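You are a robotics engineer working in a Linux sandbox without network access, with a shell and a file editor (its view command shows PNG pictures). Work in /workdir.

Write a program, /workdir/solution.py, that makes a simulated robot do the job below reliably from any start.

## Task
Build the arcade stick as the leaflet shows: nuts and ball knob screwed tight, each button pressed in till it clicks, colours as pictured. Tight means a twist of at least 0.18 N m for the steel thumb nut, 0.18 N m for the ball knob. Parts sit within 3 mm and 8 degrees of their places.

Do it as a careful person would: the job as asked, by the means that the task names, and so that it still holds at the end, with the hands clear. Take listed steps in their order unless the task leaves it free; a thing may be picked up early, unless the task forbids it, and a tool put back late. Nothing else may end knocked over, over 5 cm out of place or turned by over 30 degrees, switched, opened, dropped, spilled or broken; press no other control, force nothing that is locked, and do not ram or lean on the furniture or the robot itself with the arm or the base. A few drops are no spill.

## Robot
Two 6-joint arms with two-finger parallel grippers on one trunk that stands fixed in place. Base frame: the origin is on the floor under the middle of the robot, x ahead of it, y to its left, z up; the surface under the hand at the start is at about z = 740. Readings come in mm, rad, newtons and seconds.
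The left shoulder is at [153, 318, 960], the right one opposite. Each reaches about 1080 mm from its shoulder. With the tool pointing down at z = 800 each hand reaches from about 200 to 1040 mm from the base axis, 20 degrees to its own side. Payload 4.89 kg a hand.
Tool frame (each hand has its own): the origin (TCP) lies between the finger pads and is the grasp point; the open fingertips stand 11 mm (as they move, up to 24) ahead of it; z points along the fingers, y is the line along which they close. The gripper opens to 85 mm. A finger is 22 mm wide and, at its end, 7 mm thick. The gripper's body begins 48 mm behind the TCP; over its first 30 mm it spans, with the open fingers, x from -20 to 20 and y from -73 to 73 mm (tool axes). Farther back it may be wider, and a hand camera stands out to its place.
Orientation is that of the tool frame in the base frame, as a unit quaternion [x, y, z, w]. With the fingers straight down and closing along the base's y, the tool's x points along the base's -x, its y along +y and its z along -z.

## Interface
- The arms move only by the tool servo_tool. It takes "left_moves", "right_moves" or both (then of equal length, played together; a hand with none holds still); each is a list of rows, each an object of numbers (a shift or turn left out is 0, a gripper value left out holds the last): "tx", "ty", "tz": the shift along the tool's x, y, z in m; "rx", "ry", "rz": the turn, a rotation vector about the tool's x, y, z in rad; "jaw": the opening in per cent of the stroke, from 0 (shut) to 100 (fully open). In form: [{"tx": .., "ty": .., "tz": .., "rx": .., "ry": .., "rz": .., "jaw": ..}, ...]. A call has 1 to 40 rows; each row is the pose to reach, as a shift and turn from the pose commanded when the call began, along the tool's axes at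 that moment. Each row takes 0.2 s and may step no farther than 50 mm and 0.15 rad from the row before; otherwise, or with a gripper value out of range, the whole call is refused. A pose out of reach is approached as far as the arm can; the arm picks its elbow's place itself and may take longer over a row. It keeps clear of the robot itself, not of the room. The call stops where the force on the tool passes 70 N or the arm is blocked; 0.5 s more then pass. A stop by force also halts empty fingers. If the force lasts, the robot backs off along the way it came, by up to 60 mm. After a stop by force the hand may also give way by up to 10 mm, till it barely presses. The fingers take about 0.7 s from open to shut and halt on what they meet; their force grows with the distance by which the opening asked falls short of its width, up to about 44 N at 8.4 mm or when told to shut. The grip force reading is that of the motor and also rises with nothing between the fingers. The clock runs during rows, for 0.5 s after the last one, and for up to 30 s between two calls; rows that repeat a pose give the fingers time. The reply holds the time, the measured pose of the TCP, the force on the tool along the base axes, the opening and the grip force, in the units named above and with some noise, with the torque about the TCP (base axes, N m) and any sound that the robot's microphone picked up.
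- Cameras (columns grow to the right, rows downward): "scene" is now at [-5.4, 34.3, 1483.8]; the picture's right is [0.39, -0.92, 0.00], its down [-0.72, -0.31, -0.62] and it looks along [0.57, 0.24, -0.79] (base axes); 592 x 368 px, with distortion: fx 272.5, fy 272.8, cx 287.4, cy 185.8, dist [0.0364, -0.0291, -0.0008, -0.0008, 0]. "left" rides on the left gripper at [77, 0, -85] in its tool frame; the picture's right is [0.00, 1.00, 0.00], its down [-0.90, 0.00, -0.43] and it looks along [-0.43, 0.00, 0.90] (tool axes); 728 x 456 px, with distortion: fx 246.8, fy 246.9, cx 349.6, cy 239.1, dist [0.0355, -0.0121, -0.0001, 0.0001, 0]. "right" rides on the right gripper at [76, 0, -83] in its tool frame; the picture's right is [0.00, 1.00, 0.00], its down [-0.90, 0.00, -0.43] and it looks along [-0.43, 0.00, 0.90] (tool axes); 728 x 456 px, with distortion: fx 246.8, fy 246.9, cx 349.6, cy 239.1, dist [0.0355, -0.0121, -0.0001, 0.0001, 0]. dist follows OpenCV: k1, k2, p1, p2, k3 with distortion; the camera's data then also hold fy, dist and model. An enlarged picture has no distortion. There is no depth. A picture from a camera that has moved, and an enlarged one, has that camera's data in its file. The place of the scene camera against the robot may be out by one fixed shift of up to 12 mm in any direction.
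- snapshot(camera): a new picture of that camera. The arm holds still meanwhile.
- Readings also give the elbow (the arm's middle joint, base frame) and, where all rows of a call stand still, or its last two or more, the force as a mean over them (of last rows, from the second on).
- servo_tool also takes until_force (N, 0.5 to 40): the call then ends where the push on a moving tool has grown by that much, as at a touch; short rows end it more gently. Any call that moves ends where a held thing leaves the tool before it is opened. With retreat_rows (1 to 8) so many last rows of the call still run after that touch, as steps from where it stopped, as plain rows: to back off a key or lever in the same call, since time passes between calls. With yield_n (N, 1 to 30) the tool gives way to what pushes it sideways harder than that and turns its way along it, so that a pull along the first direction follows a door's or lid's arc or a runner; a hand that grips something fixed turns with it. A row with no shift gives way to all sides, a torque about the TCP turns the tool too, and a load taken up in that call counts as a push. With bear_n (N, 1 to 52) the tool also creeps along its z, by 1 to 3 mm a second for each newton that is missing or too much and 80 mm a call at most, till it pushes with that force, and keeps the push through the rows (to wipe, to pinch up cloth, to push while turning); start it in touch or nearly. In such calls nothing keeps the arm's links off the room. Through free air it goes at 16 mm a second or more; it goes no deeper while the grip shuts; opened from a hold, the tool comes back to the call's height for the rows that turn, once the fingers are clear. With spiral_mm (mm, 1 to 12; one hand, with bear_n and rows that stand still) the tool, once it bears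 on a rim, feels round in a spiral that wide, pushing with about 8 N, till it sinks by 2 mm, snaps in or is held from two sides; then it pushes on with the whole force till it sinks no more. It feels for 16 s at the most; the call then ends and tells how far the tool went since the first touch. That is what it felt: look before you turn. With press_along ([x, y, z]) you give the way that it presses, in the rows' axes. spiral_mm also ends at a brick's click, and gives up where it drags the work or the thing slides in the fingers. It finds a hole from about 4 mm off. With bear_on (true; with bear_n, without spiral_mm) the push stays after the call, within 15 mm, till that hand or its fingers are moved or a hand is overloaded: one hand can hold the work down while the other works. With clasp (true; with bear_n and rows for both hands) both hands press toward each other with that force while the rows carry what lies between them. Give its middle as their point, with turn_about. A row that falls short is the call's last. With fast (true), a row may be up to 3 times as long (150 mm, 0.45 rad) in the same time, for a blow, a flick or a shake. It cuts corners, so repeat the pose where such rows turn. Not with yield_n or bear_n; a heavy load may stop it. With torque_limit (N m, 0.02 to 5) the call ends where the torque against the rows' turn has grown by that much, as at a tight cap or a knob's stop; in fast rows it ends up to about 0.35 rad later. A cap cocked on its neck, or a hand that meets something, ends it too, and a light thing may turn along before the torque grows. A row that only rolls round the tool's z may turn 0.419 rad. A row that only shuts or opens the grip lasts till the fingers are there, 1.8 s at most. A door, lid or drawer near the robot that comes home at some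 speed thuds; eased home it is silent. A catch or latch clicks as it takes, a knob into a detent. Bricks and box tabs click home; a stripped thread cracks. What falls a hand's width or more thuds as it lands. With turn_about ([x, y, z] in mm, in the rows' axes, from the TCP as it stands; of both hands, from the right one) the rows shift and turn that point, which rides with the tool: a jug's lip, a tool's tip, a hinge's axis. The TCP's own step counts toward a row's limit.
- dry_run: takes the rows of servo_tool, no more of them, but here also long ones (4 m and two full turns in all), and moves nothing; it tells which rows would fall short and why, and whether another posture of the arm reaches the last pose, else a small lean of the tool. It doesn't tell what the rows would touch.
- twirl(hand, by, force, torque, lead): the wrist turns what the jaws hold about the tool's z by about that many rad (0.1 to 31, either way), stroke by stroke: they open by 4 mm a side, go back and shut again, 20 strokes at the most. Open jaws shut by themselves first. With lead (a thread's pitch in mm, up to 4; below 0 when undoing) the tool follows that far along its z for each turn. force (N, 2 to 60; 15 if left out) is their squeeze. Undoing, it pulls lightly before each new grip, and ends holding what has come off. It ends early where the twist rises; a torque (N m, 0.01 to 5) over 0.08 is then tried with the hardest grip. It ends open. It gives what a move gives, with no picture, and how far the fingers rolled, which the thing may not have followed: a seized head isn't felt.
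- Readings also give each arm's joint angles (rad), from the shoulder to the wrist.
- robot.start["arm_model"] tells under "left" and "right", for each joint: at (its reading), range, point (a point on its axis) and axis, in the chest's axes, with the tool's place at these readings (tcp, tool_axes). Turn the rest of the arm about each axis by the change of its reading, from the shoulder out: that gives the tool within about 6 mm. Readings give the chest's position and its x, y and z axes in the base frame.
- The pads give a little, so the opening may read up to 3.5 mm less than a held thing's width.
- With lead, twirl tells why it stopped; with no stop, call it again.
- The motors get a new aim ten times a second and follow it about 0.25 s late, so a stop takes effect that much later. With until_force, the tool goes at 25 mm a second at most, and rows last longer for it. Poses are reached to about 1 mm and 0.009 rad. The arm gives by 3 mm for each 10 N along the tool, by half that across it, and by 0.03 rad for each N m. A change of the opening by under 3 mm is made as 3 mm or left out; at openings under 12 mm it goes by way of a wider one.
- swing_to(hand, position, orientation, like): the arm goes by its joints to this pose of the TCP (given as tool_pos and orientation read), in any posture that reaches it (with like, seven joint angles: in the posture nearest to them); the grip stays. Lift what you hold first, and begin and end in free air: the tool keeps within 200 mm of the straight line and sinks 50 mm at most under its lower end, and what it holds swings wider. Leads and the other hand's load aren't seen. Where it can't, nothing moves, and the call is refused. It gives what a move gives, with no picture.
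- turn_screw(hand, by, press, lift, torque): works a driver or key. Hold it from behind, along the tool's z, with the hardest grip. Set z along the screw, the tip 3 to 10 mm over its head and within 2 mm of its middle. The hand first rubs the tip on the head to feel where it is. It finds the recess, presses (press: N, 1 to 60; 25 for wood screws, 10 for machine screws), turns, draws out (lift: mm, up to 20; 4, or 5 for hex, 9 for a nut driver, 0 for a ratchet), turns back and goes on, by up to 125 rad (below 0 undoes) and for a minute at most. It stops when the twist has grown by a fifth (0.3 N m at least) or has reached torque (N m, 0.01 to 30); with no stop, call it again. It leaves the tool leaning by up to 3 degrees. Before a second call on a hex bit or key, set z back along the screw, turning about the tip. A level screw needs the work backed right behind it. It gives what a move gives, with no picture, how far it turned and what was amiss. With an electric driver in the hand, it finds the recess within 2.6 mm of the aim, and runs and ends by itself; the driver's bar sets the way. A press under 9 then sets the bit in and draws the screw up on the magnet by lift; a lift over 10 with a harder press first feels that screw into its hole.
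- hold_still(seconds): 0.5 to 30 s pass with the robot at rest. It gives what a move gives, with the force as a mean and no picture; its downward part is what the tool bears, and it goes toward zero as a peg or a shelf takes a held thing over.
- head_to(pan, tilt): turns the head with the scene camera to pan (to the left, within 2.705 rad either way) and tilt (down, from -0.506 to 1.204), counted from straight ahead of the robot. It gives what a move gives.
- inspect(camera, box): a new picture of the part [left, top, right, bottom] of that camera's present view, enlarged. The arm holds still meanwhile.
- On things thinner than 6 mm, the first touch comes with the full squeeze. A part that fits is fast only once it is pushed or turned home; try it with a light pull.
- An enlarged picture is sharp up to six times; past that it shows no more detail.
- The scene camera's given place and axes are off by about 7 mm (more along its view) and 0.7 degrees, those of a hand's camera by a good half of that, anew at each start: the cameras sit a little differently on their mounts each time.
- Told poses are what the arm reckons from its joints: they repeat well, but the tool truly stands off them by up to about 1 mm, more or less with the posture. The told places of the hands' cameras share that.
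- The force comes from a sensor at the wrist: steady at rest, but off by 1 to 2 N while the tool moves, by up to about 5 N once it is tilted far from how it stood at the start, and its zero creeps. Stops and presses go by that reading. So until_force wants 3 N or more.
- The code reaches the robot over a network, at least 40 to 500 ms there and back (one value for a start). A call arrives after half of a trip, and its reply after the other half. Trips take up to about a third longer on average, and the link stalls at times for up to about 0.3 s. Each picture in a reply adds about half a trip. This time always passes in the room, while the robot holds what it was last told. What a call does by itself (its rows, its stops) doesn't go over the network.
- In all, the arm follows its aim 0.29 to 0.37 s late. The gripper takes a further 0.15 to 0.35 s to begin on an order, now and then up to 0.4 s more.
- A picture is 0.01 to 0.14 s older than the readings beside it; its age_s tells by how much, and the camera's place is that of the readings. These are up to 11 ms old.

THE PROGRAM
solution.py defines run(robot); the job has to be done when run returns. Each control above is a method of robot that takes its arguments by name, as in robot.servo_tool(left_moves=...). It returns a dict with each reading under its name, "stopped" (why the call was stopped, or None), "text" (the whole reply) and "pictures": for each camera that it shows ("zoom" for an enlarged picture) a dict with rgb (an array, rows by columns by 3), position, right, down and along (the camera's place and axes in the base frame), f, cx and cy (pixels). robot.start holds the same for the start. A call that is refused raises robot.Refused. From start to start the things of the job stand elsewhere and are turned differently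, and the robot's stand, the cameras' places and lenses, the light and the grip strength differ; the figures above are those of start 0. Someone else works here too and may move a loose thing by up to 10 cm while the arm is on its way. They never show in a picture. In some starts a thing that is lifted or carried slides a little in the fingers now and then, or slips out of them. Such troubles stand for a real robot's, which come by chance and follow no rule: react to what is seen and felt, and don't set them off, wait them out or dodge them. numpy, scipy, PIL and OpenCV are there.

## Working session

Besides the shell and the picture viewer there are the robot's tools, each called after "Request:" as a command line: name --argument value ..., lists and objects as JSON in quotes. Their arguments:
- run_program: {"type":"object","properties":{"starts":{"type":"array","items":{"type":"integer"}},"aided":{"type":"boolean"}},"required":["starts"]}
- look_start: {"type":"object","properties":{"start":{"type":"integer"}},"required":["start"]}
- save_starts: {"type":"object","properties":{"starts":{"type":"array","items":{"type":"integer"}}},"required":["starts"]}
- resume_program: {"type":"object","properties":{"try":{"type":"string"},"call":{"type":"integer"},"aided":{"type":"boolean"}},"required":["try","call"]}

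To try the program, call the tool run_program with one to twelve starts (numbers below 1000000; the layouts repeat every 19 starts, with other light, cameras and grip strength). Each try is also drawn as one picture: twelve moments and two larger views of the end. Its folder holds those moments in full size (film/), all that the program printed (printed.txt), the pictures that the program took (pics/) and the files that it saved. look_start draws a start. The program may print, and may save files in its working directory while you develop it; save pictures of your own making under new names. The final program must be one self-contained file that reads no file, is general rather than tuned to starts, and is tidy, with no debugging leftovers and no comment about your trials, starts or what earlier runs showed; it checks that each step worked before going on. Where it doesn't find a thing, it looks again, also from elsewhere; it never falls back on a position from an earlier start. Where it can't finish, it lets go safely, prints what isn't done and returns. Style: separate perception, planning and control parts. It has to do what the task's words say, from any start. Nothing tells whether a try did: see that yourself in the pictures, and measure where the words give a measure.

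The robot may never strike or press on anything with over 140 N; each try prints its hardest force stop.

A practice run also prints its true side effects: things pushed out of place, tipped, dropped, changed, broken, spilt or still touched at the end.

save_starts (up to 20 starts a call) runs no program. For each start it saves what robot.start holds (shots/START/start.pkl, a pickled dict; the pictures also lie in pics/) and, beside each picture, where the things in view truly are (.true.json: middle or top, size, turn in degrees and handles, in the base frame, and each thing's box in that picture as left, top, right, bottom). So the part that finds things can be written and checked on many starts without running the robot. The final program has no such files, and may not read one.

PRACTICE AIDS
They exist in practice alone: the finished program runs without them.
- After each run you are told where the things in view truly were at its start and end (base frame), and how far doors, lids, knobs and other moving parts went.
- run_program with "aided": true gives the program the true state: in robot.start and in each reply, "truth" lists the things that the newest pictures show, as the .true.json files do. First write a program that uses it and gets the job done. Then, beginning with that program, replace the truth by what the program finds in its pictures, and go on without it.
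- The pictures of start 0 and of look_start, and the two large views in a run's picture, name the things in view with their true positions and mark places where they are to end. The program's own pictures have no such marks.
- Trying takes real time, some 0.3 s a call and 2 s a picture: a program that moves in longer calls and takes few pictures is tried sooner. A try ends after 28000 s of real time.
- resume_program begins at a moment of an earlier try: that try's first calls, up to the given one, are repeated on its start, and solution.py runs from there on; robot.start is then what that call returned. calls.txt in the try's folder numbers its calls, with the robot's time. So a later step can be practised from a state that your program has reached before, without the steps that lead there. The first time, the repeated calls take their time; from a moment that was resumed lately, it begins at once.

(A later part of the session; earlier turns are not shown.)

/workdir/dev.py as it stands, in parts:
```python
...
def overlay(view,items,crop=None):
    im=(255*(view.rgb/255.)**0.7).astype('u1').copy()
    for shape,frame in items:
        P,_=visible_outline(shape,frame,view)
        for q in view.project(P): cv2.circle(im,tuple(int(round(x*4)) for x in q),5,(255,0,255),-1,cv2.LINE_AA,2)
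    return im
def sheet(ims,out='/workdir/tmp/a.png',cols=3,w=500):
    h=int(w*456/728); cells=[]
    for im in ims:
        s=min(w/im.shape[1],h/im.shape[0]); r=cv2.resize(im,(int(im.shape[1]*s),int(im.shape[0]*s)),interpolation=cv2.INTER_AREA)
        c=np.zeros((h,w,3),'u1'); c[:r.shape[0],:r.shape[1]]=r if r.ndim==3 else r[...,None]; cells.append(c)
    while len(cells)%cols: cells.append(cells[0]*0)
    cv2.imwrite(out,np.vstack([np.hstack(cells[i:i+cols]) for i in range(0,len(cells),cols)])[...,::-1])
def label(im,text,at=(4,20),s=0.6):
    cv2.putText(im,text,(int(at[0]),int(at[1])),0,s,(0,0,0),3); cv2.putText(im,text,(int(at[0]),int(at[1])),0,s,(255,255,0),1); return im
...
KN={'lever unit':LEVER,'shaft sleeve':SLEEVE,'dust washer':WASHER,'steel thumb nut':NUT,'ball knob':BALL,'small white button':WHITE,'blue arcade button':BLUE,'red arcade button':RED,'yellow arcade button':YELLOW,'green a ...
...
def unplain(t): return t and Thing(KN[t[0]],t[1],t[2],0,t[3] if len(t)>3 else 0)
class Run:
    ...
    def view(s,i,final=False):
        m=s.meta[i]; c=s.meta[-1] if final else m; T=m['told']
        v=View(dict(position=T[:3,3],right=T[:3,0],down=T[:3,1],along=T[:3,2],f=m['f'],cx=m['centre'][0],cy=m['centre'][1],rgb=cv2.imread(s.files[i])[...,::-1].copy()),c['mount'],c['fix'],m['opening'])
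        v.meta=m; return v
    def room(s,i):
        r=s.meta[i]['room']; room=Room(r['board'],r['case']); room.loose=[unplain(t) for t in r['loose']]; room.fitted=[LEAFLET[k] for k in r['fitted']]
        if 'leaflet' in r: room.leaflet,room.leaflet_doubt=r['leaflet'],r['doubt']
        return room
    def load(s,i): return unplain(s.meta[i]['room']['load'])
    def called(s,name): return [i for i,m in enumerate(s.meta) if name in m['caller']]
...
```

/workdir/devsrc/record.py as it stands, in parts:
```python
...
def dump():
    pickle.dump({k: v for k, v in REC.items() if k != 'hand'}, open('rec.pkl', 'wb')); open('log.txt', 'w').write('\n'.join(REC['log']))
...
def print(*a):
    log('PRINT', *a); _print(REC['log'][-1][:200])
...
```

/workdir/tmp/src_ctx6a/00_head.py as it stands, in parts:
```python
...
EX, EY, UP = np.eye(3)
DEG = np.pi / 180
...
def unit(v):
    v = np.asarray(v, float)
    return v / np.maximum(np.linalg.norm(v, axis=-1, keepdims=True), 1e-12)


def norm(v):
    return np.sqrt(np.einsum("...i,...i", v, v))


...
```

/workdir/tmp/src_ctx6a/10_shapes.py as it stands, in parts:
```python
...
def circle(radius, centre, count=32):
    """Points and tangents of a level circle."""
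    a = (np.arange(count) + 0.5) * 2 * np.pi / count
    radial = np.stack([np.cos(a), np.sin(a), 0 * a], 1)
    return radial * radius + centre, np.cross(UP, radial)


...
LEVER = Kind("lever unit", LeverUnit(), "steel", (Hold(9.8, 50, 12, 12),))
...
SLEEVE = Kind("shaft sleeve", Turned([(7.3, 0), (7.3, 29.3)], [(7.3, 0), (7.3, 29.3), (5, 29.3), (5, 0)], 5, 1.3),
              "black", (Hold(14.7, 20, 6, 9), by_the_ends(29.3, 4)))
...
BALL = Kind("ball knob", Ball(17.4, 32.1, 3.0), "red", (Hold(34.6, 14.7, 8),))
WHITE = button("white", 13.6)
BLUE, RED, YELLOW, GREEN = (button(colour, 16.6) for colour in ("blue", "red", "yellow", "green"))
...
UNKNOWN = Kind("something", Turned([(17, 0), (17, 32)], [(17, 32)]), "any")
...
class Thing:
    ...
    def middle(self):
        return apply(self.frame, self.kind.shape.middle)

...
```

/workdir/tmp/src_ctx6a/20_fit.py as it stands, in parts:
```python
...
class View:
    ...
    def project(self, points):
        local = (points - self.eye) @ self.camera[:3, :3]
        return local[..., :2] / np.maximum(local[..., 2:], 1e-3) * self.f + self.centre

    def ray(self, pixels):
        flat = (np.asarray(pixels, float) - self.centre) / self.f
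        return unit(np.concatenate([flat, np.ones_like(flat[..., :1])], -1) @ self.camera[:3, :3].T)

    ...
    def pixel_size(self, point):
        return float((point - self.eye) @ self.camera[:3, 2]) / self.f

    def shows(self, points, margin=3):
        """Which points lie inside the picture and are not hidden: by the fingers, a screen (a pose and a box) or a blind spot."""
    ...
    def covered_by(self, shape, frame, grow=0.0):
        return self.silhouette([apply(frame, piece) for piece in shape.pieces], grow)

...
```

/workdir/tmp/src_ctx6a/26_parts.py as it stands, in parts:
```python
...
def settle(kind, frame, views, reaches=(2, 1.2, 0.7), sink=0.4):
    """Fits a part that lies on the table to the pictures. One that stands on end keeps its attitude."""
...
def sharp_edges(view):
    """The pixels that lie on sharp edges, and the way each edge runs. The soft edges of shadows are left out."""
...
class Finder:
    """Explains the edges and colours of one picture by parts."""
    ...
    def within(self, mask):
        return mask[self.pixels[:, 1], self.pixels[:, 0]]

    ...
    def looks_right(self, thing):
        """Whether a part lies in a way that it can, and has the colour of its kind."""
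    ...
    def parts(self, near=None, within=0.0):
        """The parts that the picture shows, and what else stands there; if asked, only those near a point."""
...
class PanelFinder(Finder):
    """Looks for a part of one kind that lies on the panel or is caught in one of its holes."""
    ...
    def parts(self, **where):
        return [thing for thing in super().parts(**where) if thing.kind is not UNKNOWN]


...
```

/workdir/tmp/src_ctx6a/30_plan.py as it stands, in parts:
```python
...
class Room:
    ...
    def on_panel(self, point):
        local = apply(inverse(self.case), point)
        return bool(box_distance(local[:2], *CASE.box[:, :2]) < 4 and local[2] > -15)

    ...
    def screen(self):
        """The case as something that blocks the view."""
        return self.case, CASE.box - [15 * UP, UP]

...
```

View /workdir/tmp/a.png

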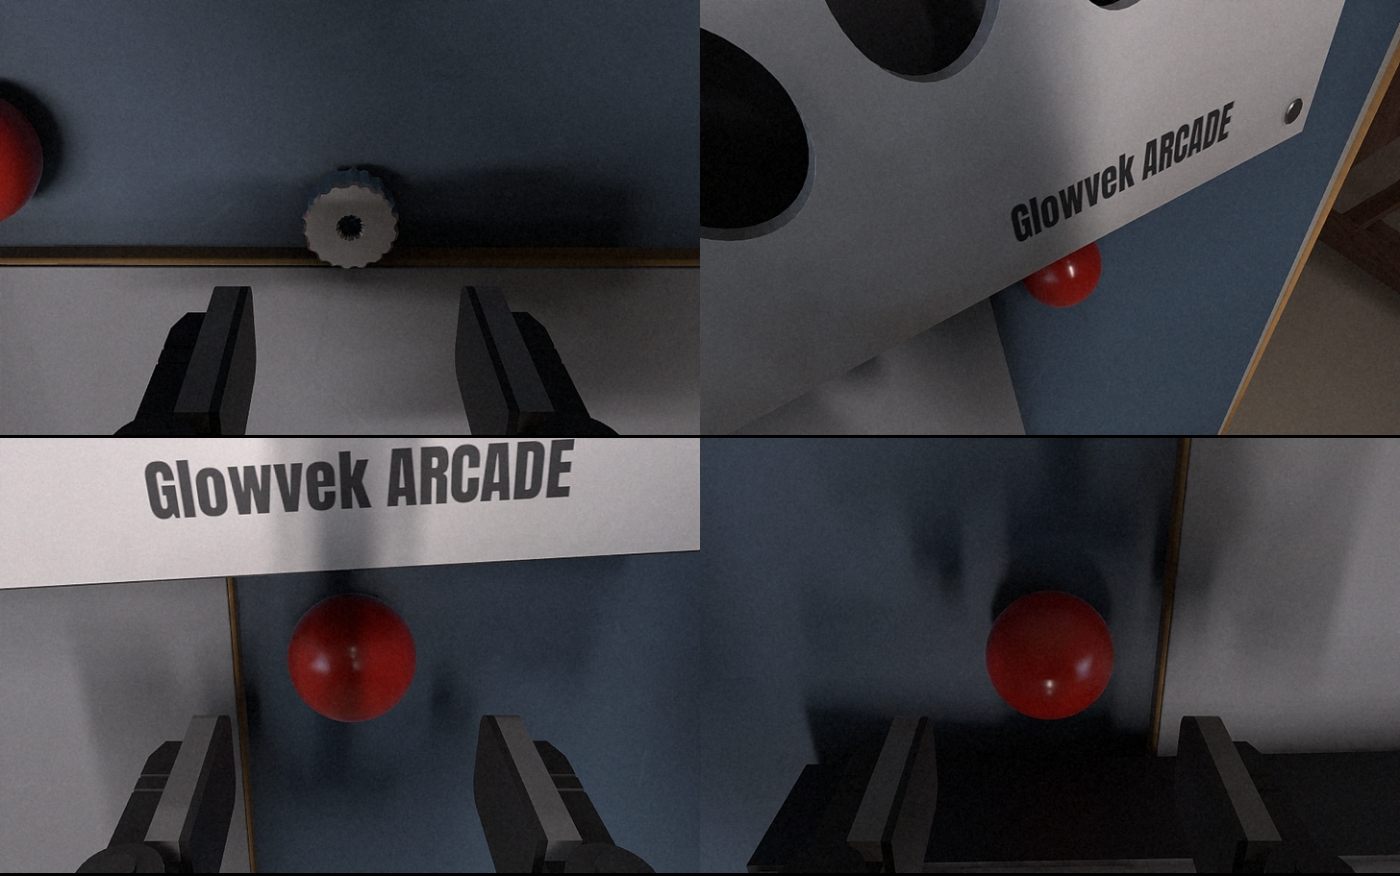

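```bash
cd /workdir && cat > tmp/c7.py <<'EOF'
exec(open('/workdir/dev.py').read())
r=Run('014_start27')
ims=[]
for i in (32,33,104,109,106,49):
    v=r.view(i); room=r.room(i); v.screens=[room.screen()]
    F=Finder(v,room) if i!=49 else PanelFinder(v,room,SLEEVE)
    im=(255*(v.rgb/255.)**0.6).astype('u1').copy()
    im[F.pixels[:,1],F.pixels[:,0]]=(255,0,255)
    ims.append(label(im,str(i)))
    print(i,v.rgb.shape,v.rgb.mean(),[(t.kind.name,t.middle.round(0),round(t.tilt/DEG),round(t.score,2)) for t in F.parts()])
sheet(ims,cols=2,w=760)
EOF
python3 tmp/c7.py
```

```text
32 (453, 728, 3) 49.640280708989316 [('ball knob', array([778., 807., 757.]), 143, 0.92), ('something', array([890., 761., 756.]), 0, 0.0)]
33 (453, 728, 3) 102.6455993417914 [('blue button', array([616., 262., 759.]), 44, 0.72), ('something', array([614., 332., 756.]), 0, 0.0)]
104 (453, 728, 3) 92.72734577784247 [('blue button', array([616., 262., 759.]), 44, 0.75), ('something', array([613., 332., 756.]), 0, 0.0)]
109 (453, 728, 3) 96.38518343319667 [('something', array([614., 331., 756.]), 0, 0.0), ('something', array([619., 262., 756.]), 0, 0.0)]
106 (453, 728, 3) 89.94339325134027 [('shaft sleeve', array([ 482., -237.,  748.]), 85, 0.52)]
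49 (453, 728, 3) 115.61182268798163 [('shaft sleeve', array([801., 460., 811.]), 89, 0.63)]
```

View /workdir/tmp/a.png

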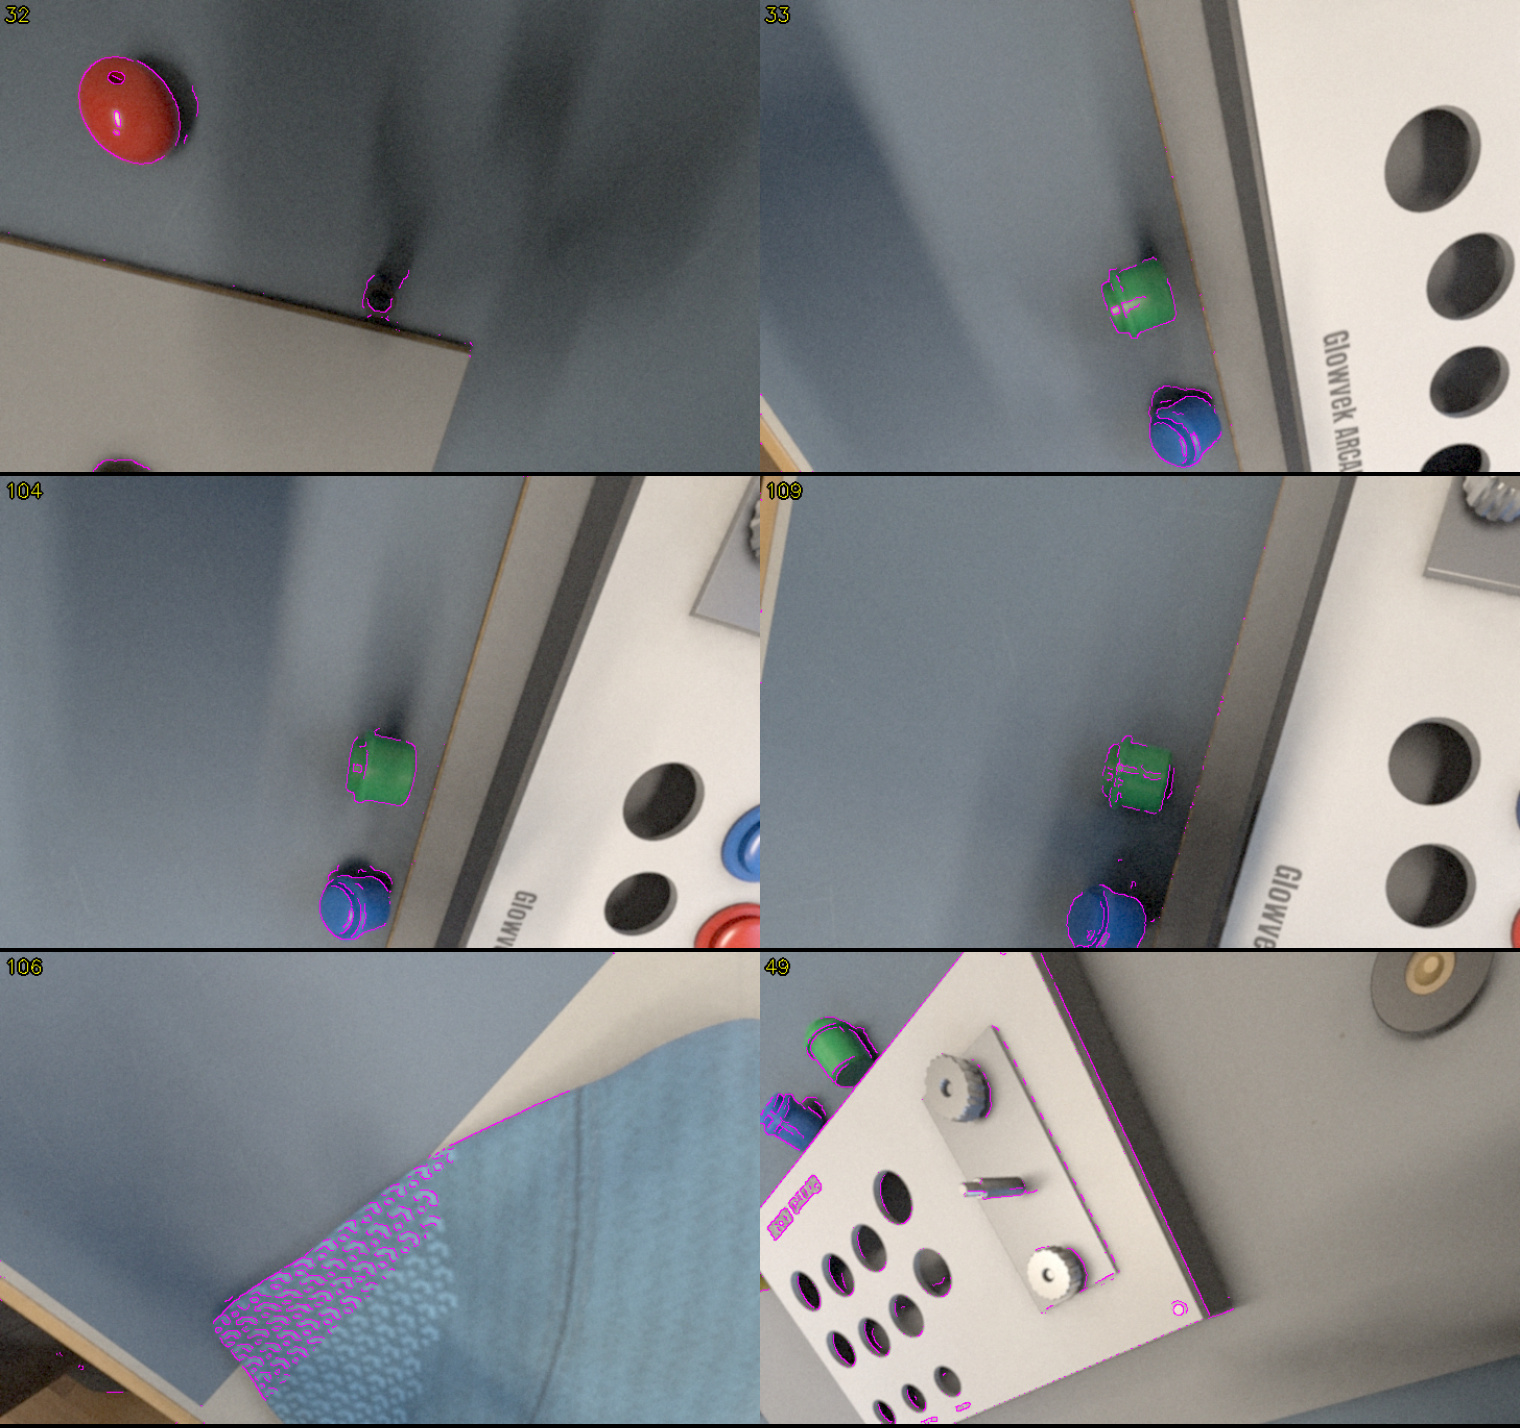

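```bash
cd /workdir && cat > tmp/c8.py <<'EOF'
exec(open('/workdir/dev.py').read())
r=Run('014_start27')
good=[unplain(t) for t in r.meta[128]['room']['loose'] if t[0]=='green button'][0]
print(good.middle,good.tilt/DEG)
ims=[]
_j=Finder.judge
def judge(self,kind,frame):
    t=_j(self,kind,frame)
    if VERB: print('   ',kind.name,t.middle.round(1),round(t.tilt/DEG),'s%.2f ev%.0f'%(t.score,t.evidence),self.looks_right(t))
    return t
Finder.judge=judge
for i in (33,104,109):
    v=r.view(i); room=r.room(i); v.screens=[room.screen()]
    F=Finder(v,room); VERB=True
    print(i); F.parts(near=good.middle,within=5)
    fr=settle(GREEN,good.frame,[v]); print('true:'); F.judge(GREEN,fr)
    im=overlay(v,[(GREEN.shape,fr)]); im[F.pixels[:,1],F.pixels[:,0]]=(0,255,255)
    c=v.project(good.middle).astype(int); ims.append(im[c[1]-60:c[1]+60,c[0]-90:c[0]+90])
sheet(ims,cols=3,w=600)
EOF
python3 tmp/c8.py; cat tmp/p2.py
```

```text
[612.13 331.6  755.56] 84.2404197096108
33
    green button [611.8 331.6 754.5] 0 s0.26 ev11 True
    green button [613.7 331.6 754.5] 180 s0.38 ev18 True
    green button [612.3 331.5 756.1] 82 s0.46 ev37 True
    green button [613.9 332.4 757.7] 128 s0.34 ev18 True
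    green button [613.8 333.9 757.8] 127 s0.41 ev24 True
    green button [613.4 331.6 757.9] 125 s0.40 ev20 True
    green button [611.5 331.4 758.7] 62 s0.28 ev14 True
true:
    green button [612.3 331.4 755.9] 82 s0.45 ev37 True
104
    green button [613.4 330.4 754.5] 0 s0.29 ev15 True
    green button [613.1 333.1 754.5] 180 s0.40 ev21 True
    green button [612.7 331.3 757.9] 123 s0.36 ev18 True
    green button [612.6 331.4 755.6] 85 s0.42 ev36 True
    green button [612.8 331.2 757.9] 127 s0.36 ev18 True
    green button [613.  331.8 757.6] 130 s0.38 ev22 True
    green button [614.  332.  757.7] 129 s0.38 ev22 True
true:
    green button [612.7 331.3 755.5] 86 s0.42 ev35 True
109
    green button [615.  332.1 754.5] 0 s0.33 ev17 True
    green button [612.3 330.6 755.7] 84 s0.46 ev30 True
    green button [612.8 329.6 757.8] 127 s0.43 ev24 True
    green button [611.6 330.8 758.7] 26 s0.37 ev24 True
    green button [614.6 330.7 757.8] 130 s0.38 ev18 True
    green button [613.3 331.8 758.1] 20 s0.37 ev21 True
    green button [612.7 330.4 754.5] 180 s0.30 ev12 True
true:
    green button [612.3 330.7 755.6] 84 s0.46 ev30 True
import os,sys; os.environ['OPENBLAS_NUM_THREADS']='1'; sys.path.insert(0,'/workdir')
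from dev import *
cv2.setNumThreads(1)
from multiprocessing import Pool
from collections import Counter
TAG=sys.argv[1]
def job(n):
    r=Run(n); room=room10(r) if n.startswith('010') else None; out=[]; C=Counter()
    for i in r.tagged(TAG):
        m=r.meta[i]
        if m['f']>600: continue
        v=r.view(i); v.screens=[(room.case,CASE.box-[[0,0,15],[0,0,1]])]
        truth=[t for t in m['truth'] if t['name'] in KN]; near=None
        if TAG=='look':
            near=np.array(eval(m['tag'][m['tag'].index('['):]))
        t0=time.time(); T=Finder(v,room).parts(near,25); C['time']+=time.time()-t0; C['views']+=1
        def bad(why,c):
            im=overlay(v,[(t.kind.shape,t.frame) for t in T]); p=v.project(np.array(c,float)); k=int((85 if 'lever' in why else 42)/v.pixel_size(np.array(c,float)))
            cr=lambda im:cv2.resize(cv2.getRectSubPix(im,(2*k,2*k),tuple(map(float,p))),(190,190),interpolation=cv2.INTER_CUBIC)
            out.append(label(label(np.hstack([cr(overlay(v,[])),cr(im)]),f'{n[9:]}/{i}',s=0.5),why,(4,182),0.45))
        for t in truth:
            c=np.array(t['centre'],float); k=KN[t['name']]
            if near is not None and norm(c-near)>15: continue
            ring=c+circle(k.shape.radius+2,[0,0,0],12)[0]
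            if not v.shows(np.vstack([ring+UP*12,ring-UP*5]),8).all() or unit(v.eye-c)[2]<0.6: continue
            C['n']+=1; hit=[x for x in T if norm(x.middle-c)<(18 if x.kind is not LEVER else 30)]
            if not hit: C['miss']+=1; bad(f"miss {t['name'][:12]} {t['tilt']}",c); continue
            x=hit[0]; d=x.middle-c
            if x.kind is UNKNOWN: C['unk']+=1; bad(f"unk {t['name'][:12]} {t['tilt']}",c)
            elif x.kind is not k: C['kind']+=1; bad(f"{t['name'][:10]} as {x.kind.name[:8]} {x.score:.2f} {x.tilt/DEG:.0f}",c)
            elif (abs(x.tilt/DEG-t['tilt'])>12) or (k is not LEVER and norm(d)>5): C['pose']+=1; bad(f"{t['name'][:10]} tilt {x.tilt/DEG:.0f}/{t['tilt']} d{norm(d):.0f} s{x.score:.2f}",c)
            else: C['ok']+=1
        for x in T:
            if not any(norm(x.middle-t['centre'])<(25 if x.kind is not UNKNOWN else 35) for t in truth) and v.shows(x.middle[None],30)[0] and not (x.kind is WHITE and x.score>0.54 and len(m['truth'])==16):
                C['false'+('u' if x.kind is UNKNOWN else '')]+=1
                if x.kind is not UNKNOWN: bad(f'false {x.kind.name[:8]} {x.score:.2f} {x.tilt/DEG:.0f}',x.middle)
    return out,C
with Pool(2) as p: R=p.map(job,['010_start'+a for a in sys.argv[2:]] or R10,1)
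print({k:round(x) for k,x in sum((c for _,c in R),Counter()).items()})
ims=[im for o,_ in R for im in o]; pickle.dump(ims,open('tmp/bad.pkl','wb'))
ims=ims[:40]
while len(ims)%5: ims.append(ims[0]*0)
cv2.imwrite('tmp/a.png',np.vstack([np.hstack(ims[i:i+5]) for i in range(0,len(ims),5)])[...,::-1])
```

View /workdir/tmp/a.png

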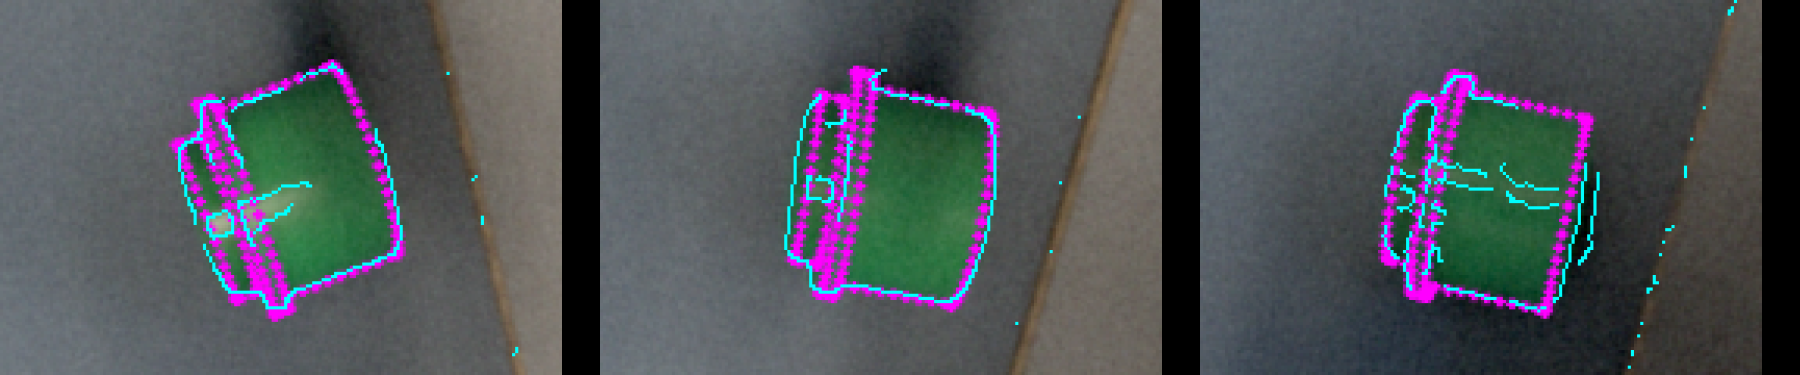

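```bash
cd /workdir && cat > tmp/p6.py <<'EOF'
"""regression of Finder on recorded real-use views (runs with truth). usage: p6.py TAG(examine|survey) out.pkl [run globs]"""
import os,sys; os.environ['OPENBLAS_NUM_THREADS']='1'; sys.path.insert(0,'/workdir')
from dev import *
cv2.setNumThreads(1)
from multiprocessing import Pool
from collections import Counter
TAG=sys.argv[1]
def feats(F,x):
    v=F.view; cov=v.covered_by(x.kind.shape,x.frame); around=v.covered_by(x.kind.shape,x.frame,12)&~v.covered_by(x.kind.shape,x.frame,3)
    ring=v.covered_by(x.kind.shape,x.frame,8)&~v.covered_by(x.kind.shape,x.frame,2)
    sc=v.pixel_size(x.middle)
    return dict(contrast=float(np.median(F.light[cov])/np.median(F.light[around])),ring=float(F.within(ring).sum()/max(ring.sum(),1)/sc),inner=float(F.within(cov).sum()/cov.sum()/sc))
def job(n):
    r=Run(n); out=[]; C=Counter(); S=[]
    for i in r.called(TAG):
        m=r.meta[i]
        if 'find_hole' in m['caller'] or 'survey_panel' in m['caller']: continue
        v=r.view(i); room=r.room(i); v.screens=[room.screen()]
        truth=[t for t in m['truth'] if t['name'] in KN and not room.on_panel(np.array(t['centre'],float))]
        t0=time.time(); F=Finder(v,room); T=F.parts(); C['time']+=time.time()-t0; C['views']+=1
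        def bad(why,c):
            im=overlay(v,[(t.kind.shape,t.frame) for t in T]); p=v.project(np.array(c,float)); k=int((85 if 'lever' in why else 42)/v.pixel_size(np.array(c,float)))
            cr=lambda im:cv2.resize(cv2.getRectSubPix(im,(2*k,2*k),tuple(map(float,p))),(190,190),interpolation=cv2.INTER_CUBIC)
            out.append(label(label(np.hstack([cr(overlay(v,[])),cr(im)]),f'{n[1:3]}_{n[9:]}/{i}',s=0.5),why,(4,182),0.45))
        for t in truth:
            c=np.array(t['centre'],float); k=KN[t['name']]
            ring=c+circle(k.shape.radius+2,[0,0,0],12)[0]
            if not v.shows(np.vstack([ring+UP*12,ring-UP*5]),8).all() or unit(v.eye-c)[2]<0.7: continue
            C['n']+=1; hit=[x for x in T if norm(x.middle-c)<(18 if x.kind is not LEVER else 30)]
            if not hit: C['miss']+=1; bad(f"miss {t['name'][:12]} {t['tilt']}",c); continue
            x=hit[0]; d=x.middle-c
            if x.kind is UNKNOWN: C['unk']+=1; bad(f"unk {t['name'][:12]} {t['tilt']}",c)
            elif x.kind is not k: C['kind']+=1; bad(f"{t['name'][:10]} as {x.kind.name[:8]} {x.score:.2f} {x.tilt/DEG:.0f}",c)
            elif k is not BALL and ((abs(x.tilt/DEG-t['tilt'])>12) or (k is not LEVER and norm(d)>5)): C['pose']+=1; bad(f"{t['name'][:10]} tilt {x.tilt/DEG:.0f}/{t['tilt']} d{norm(d):.0f} s{x.score:.2f}",c)
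            else: C['ok']+=1; S.append((True,k.name,x.tilt/DEG,x.score,x.evidence,feats(F,x)))
        for x in T:
            if not any(norm(x.middle-t['centre'])<(25 if x.kind is not UNKNOWN else 35) for t in m['truth']) and v.shows(x.middle[None],30)[0] and not (x.kind is WHITE and x.score>0.52 and len(m['truth'])==16):
                C['false'+('u' if x.kind is UNKNOWN else '')]+=1
                if x.kind is not UNKNOWN: bad(f'false {x.kind.name[:8]} {x.score:.2f} {x.tilt/DEG:.0f}',x.middle); S.append((False,x.kind.name,x.tilt/DEG,x.score,x.evidence,feats(F,x)))
    return out,C,S
names=[os.path.basename(d) for g in (sys.argv[3:] or ['01[34]_*']) for d in sorted(glob.glob('/workdir/runs/'+g))]
with Pool(2) as p: R=p.map(job,names,1)
print({k:round(x) for k,x in sum((c for _,c,_ in R),Counter()).items()})
ims=[im for o,_,_ in R for im in o]; pickle.dump((ims,[s for _,_,S in R for s in S]),open(sys.argv[2],'wb'))
ims=ims[:45]
while len(ims)%5: ims.append(ims[0]*0)
cv2.imwrite('/workdir/tmp/a.png',np.vstack([np.hstack(ims[i:i+5]) for i in range(0,len(ims),5)])[...,::-1])
EOF
time python3 tmp/p6.py examine tmp/ex0.pkl
```

```text
{'time': 336, 'views': 545, 'n': 739, 'ok': 722, 'false': 38, 'pose': 6, 'falseu': 2, 'miss': 4, 'kind': 1, 'unk': 6}
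real	2m56.173s
user	5m40.258s
sys	0m4.298s
```

View /workdir/tmp/a.png

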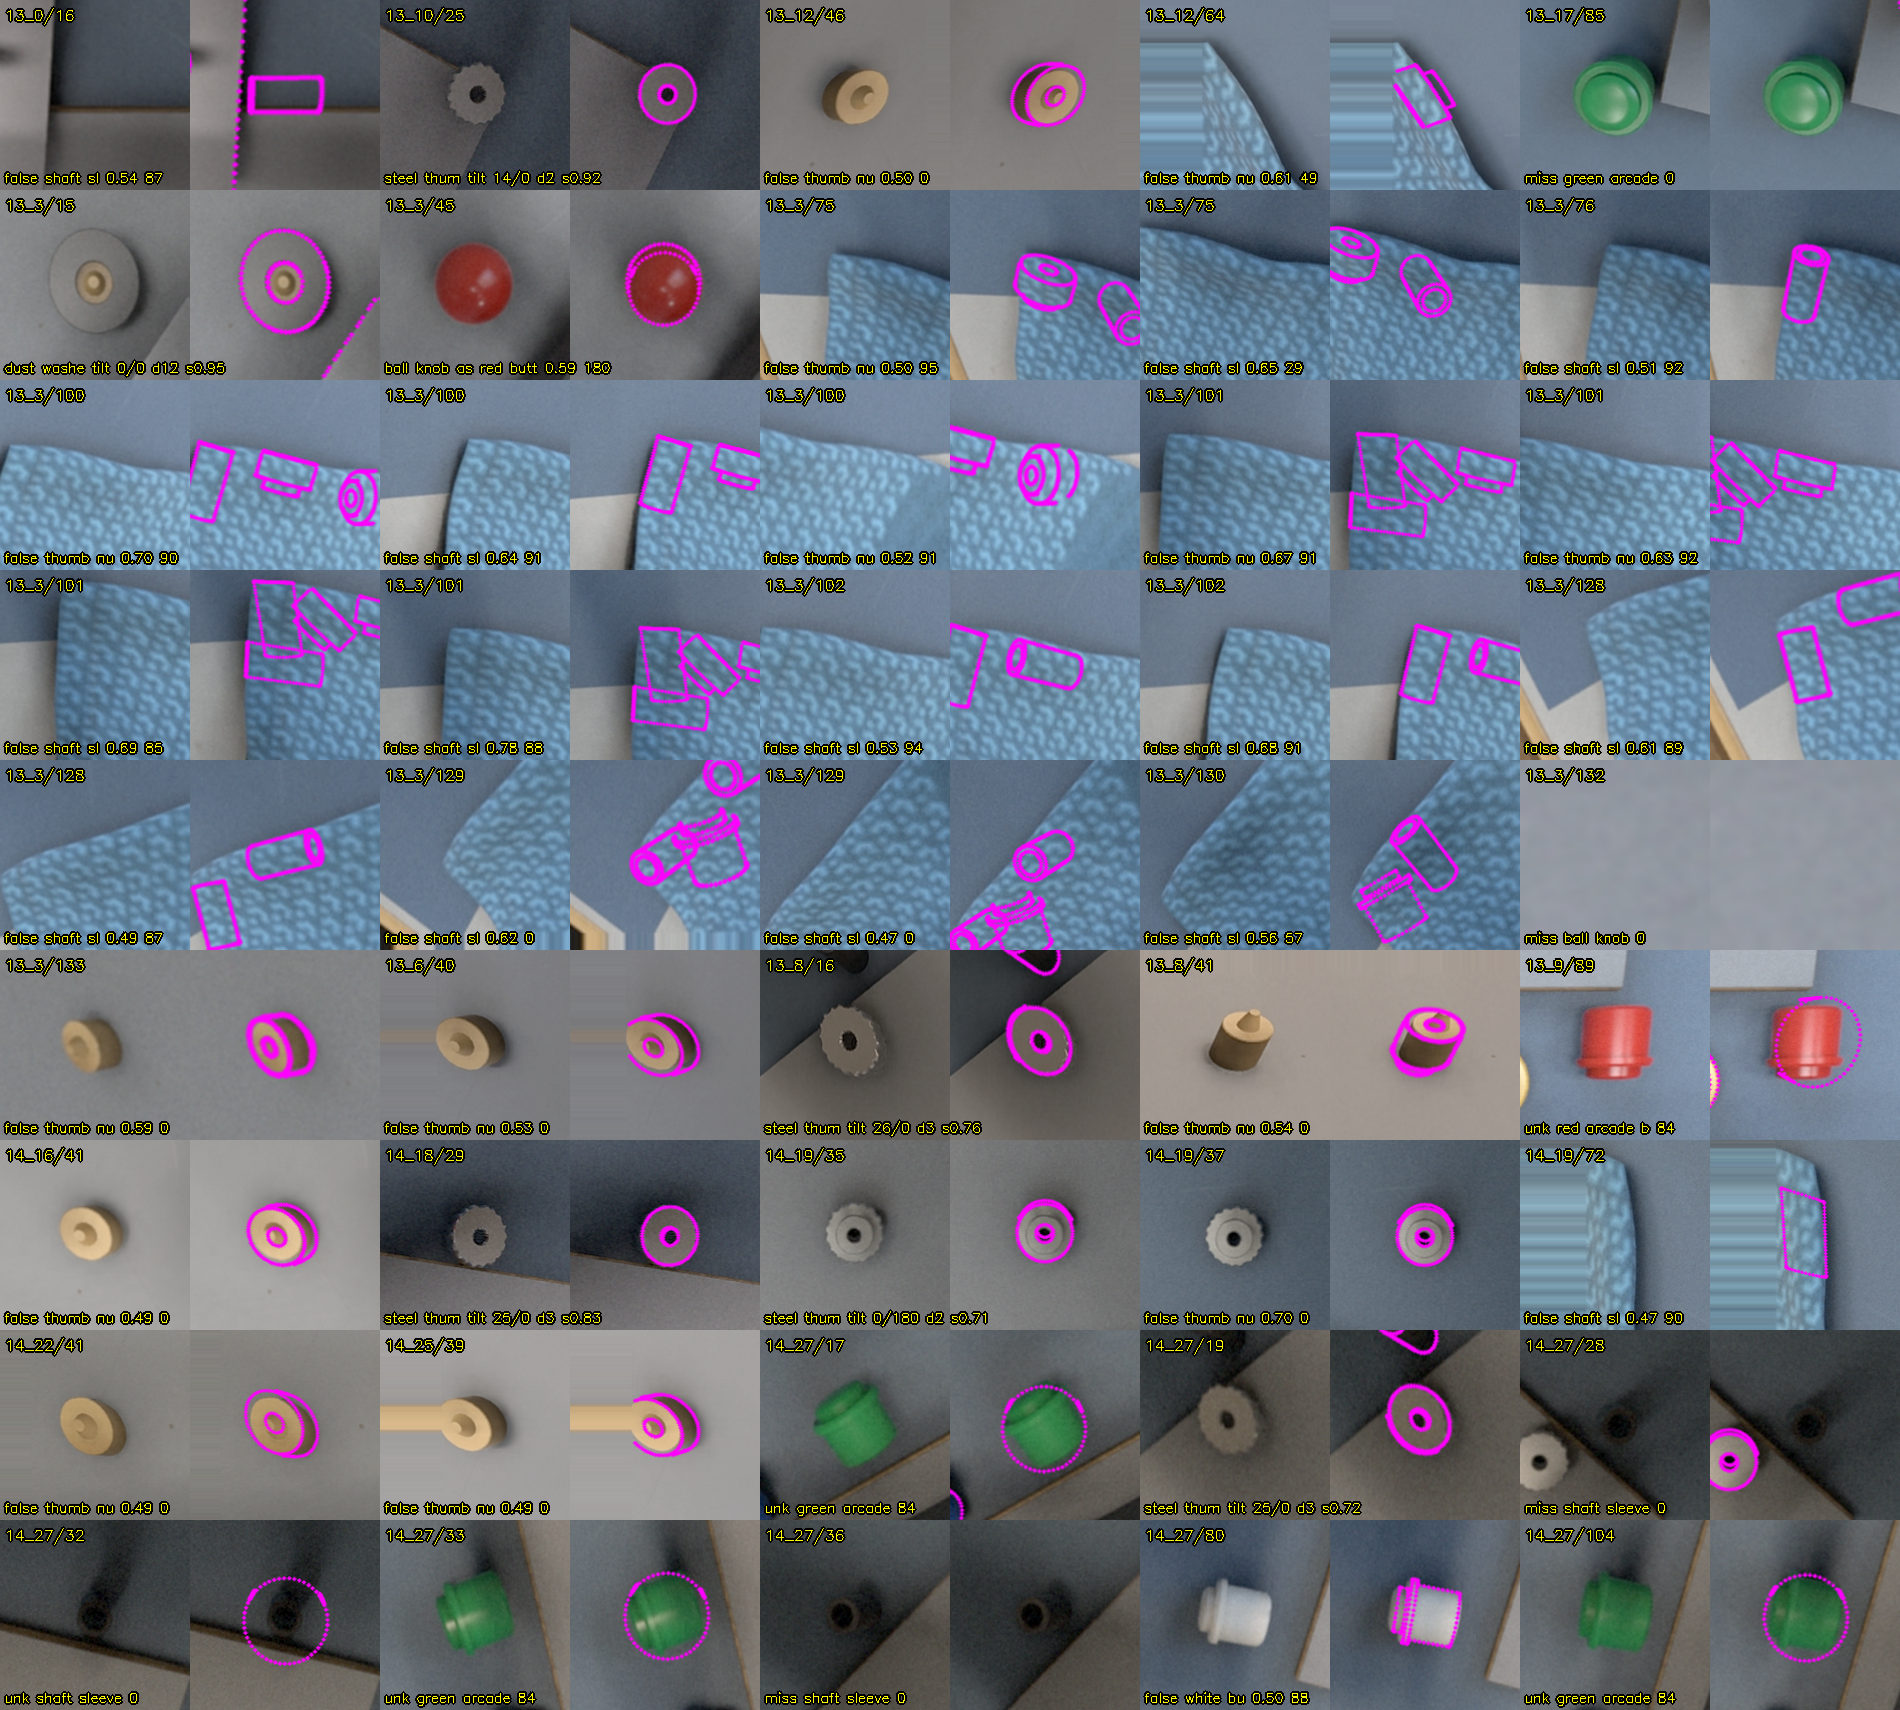

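```bash
cd /workdir && cat > tmp/c9.py <<'EOF'
import pickle,numpy as np,sys
S=[s for f in sys.argv[1:] for s in pickle.load(open(f,'rb'))[1]]
np.set_printoptions(precision=2,suppress=True,linewidth=170)
for name in sorted({s[1] for s in S}):
    for ok in (True,False):
        A=[s for s in S if s[1]==name and s[0]==ok]
        if not A: continue
        print(name,ok,len(A),' '.join(f"{k}{np.percentile([s[5][k] for s in A],[0,10,50,90,99,100])}" for k in ('contrast','ring','inner')),'score',np.percentile([s[3] for s in A],[0,10,50]))
EOF
python3 tmp/c9.py tmp/ex0.pkl
cat > tmp/c10.py <<'EOF'
exec(open('/workdir/dev.py').read())
r=Run('014_start27'); ims=[]
c=np.array([889,761.5,755.])
for i in (28,32,36,51,52):
    v=r.view(i); room=r.room(i); p=v.project(c); k=int(30/v.pixel_size(c))
    px,_=sharp_edges(v); im=np.clip(v.rgb.astype(float)*4,0,255).astype('u1'); e=im.copy(); e[px[:,1],px[:,0]]=(255,0,255)
    cr=lambda im:cv2.resize(cv2.getRectSubPix(im,(2*k,2*k),tuple(map(float,p))),(300,300),interpolation=cv2.INTER_NEAREST)
    ims.append(np.vstack([cr(im),cr(e)])); print(i,v.pixel_size(c),v.rgb[int(p[1])-3:int(p[1])+3,int(p[0])-40:int(p[0])-34].reshape(-1,3).mean(0),v.rgb[int(p[1])-3:int(p[1])+3,int(p[0])-40:int(p[0])-34].reshape(-1,3).std(0))
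cv2.imwrite('tmp/a.png',np.hstack(ims)[...,::-1])
EOF
python3 tmp/c10.py
```

```text
ball knob True 54 contrast[0.59 0.68 0.87 0.99 1.08 1.08] ring[0.   0.   0.01 0.04 0.06 0.06] inner[0.08 0.11 0.14 0.17 0.18 0.19] score [0.68 0.78 0.9 ]
blue button True 120 contrast[0.63 0.79 0.97 1.22 1.31 1.32] ring[0.   0.   0.   0.02 0.05 0.1 ] inner[0.12 0.2  0.27 0.32 0.35 0.36] score [0.55 0.66 0.84]
dust washer True 52 contrast[0.47 0.51 0.65 0.88 0.97 0.99] ring[0.   0.   0.01 0.06 0.07 0.08] inner[0.12 0.14 0.18 0.21 0.23 0.23] score [0.75 0.83 0.9 ]
green button True 92 contrast[0.59 0.71 0.85 1.05 1.12 1.16] ring[0.   0.   0.   0.01 0.03 0.06] inner[0.16 0.25 0.29 0.33 0.35 0.35] score [0.49 0.7  0.84]
lever unit True 25 contrast[1.04 1.21 1.53 1.76 2.11 2.14] ring[0.   0.   0.01 0.03 0.05 0.05] inner[0.05 0.06 0.07 0.09 0.1  0.1 ] score [0.73 0.76 0.8 ]
red button True 111 contrast[0.62 0.74 0.9  1.16 1.35 1.47] ring[0.   0.   0.   0.01 0.02 0.05] inner[0.16 0.25 0.3  0.35 0.36 0.36] score [0.55 0.8  0.89]
shaft sleeve True 51 contrast[0.24 0.3  0.41 0.54 0.6  0.6 ] ring[0.   0.   0.01 0.02 0.05 0.05] inner[0.19 0.26 0.31 0.41 0.45 0.47] score [0.45 0.77 0.88]
shaft sleeve False 22 contrast[0.78 0.94 1.05 1.11 1.22 1.24] ring[0.07 0.16 0.22 0.27 0.32 0.33] inner[0.09 0.31 0.34 0.38 0.39 0.4 ] score [0.46 0.47 0.54]
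thumb nut True 79 contrast[0.75 1.01 1.63 2.55 3.38 3.42] ring[0.   0.   0.02 0.04 0.05 0.06] inner[0.15 0.18 0.21 0.23 0.38 0.49] score [0.59 0.69 0.79]
thumb nut False 15 contrast[0.64 0.95 1.03 1.12 1.4  1.45] ring[0.   0.   0.01 0.3  0.34 0.34] inner[0.18 0.24 0.34 0.41 0.43 0.43] score [0.49 0.49 0.54]
white button True 33 contrast[1.38 1.63 1.85 2.34 2.59 2.6 ] ring[0.   0.   0.   0.03 0.04 0.04] inner[0.11 0.19 0.25 0.28 0.34 0.34] score [0.63 0.7  0.86]
white button False 1 contrast[2.51 2.51 2.51 2.51 2.51 2.51] ring[0. 0. 0. 0. 0. 0.] inner[0.14 0.14 0.14 0.14 0.14 0.14] score [0.5 0.5 0.5]
yellow button True 105 contrast[0.97 1.13 1.32 1.68 1.81 1.9 ] ring[0.   0.   0.   0.01 0.04 0.05] inner[0.2  0.24 0.28 0.33 0.35 0.36] score [0.61 0.73 0.87]
28 0.4764507196151534 [8.61 9.36 8.75] [2.88 3.32 3.55]
32 0.4830593207151753 [37.89 39.58 40.83] [1.68 1.95 1.42]
36 0.4836944071911353 [21.31 23.17 23.5 ] [2.51 2.59 2.96]
51 0.4825043797196421 [44.42 48.33 48.19] [2.22 1.99 2.25]
52 0.2640490970003805 [51.58 53.   52.67] [2.22 1.96 2.25]
```

View /workdir/tmp/a.png

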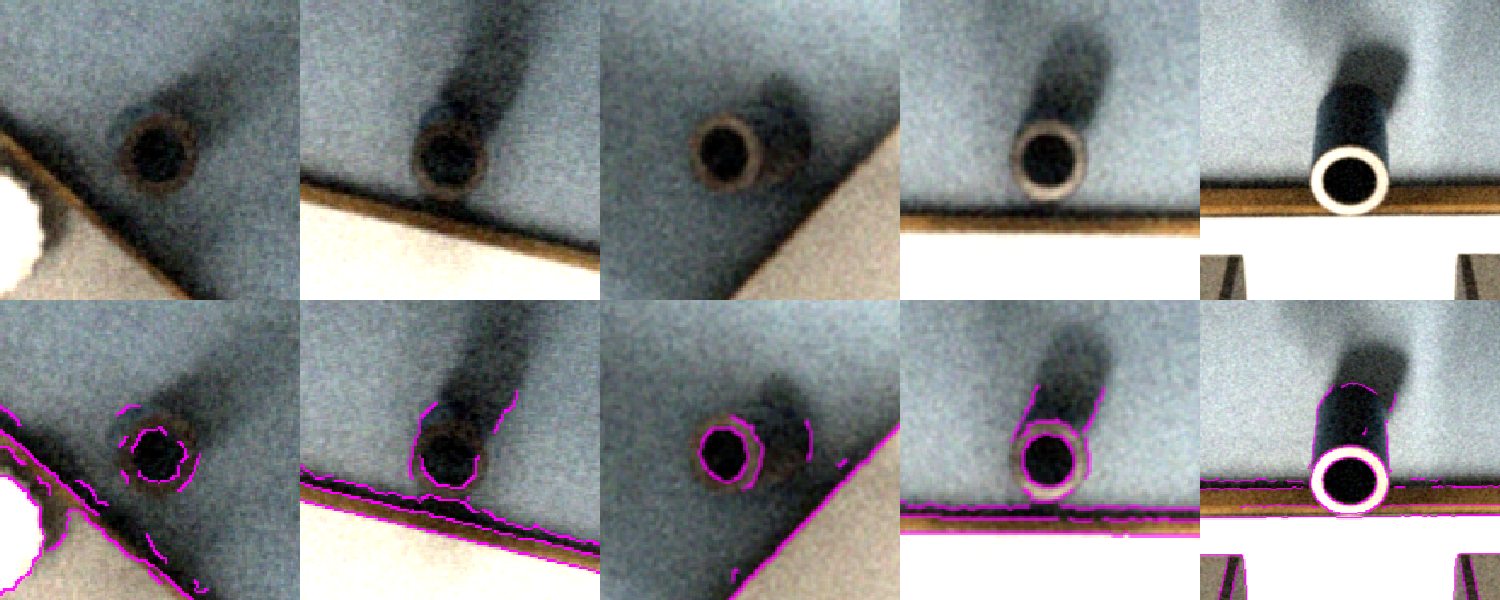

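```bash
cd /workdir && cat > tmp/c11.py <<'EOF'
exec(open('/workdir/dev.py').read())
for n in ('014_start27','014_start18','014_start4'):
    r=Run(n)
    A=r.called('aim')
    for i in A[2:8:2]:
        a,b=r.view(i),r.view(i+1)
        # map close view into the wide one
        ys,xs=np.mgrid[20:200:4,20:700:4]; px=np.stack([xs,ys],-1).reshape(-1,2)
        q=b.project(a.eye+a.ray(px)*200); ok=((q>2)&(q<b.size-3)).all(1)
        va=cv2.blur(a.rgb,(9,9))[px[ok,1],px[ok,0]].astype(float).mean(1); vb=cv2.blur(b.rgb,(3,3))[q[ok,1].astype(int),q[ok,0].astype(int)].astype(float).mean(1)
        nz=lambda v:np.median(abs(v.rgb[...,1].astype(float)-cv2.blur(v.rgb[...,1].astype(float),(5,5))))
        print(n,i,'zoom %.1f'%(a.f/b.f),'mean',va.mean().round(1),vb.mean().round(1),'noise',nz(a).round(2),nz(b).round(2))
EOF
python3 tmp/c11.py
```

```text
014_start27 26 zoom 2.2 mean 76.2 81.3 noise 1.68 1.72
014_start27 30 zoom 2.2 mean 96.1 90.1 noise 1.72 1.72
014_start27 53 zoom 2.9 mean 89.9 91.0 noise 1.68 1.72
014_start18 27 zoom 2.1 mean 92.5 92.1 noise 1.84 1.76
014_start18 31 zoom 2.1 mean 98.4 104.5 noise 1.84 1.76
014_start18 35 zoom 2.8 mean 91.3 88.8 noise 1.8 1.8
014_start4 22 zoom 2.0 mean 88.8 83.5 noise 1.0 0.96
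014_start4 26 zoom 2.0 mean 90.7 98.2 noise 1.0 1.0
014_start4 30 zoom 2.6 mean 89.1 103.1 noise 1.0 1.0
```

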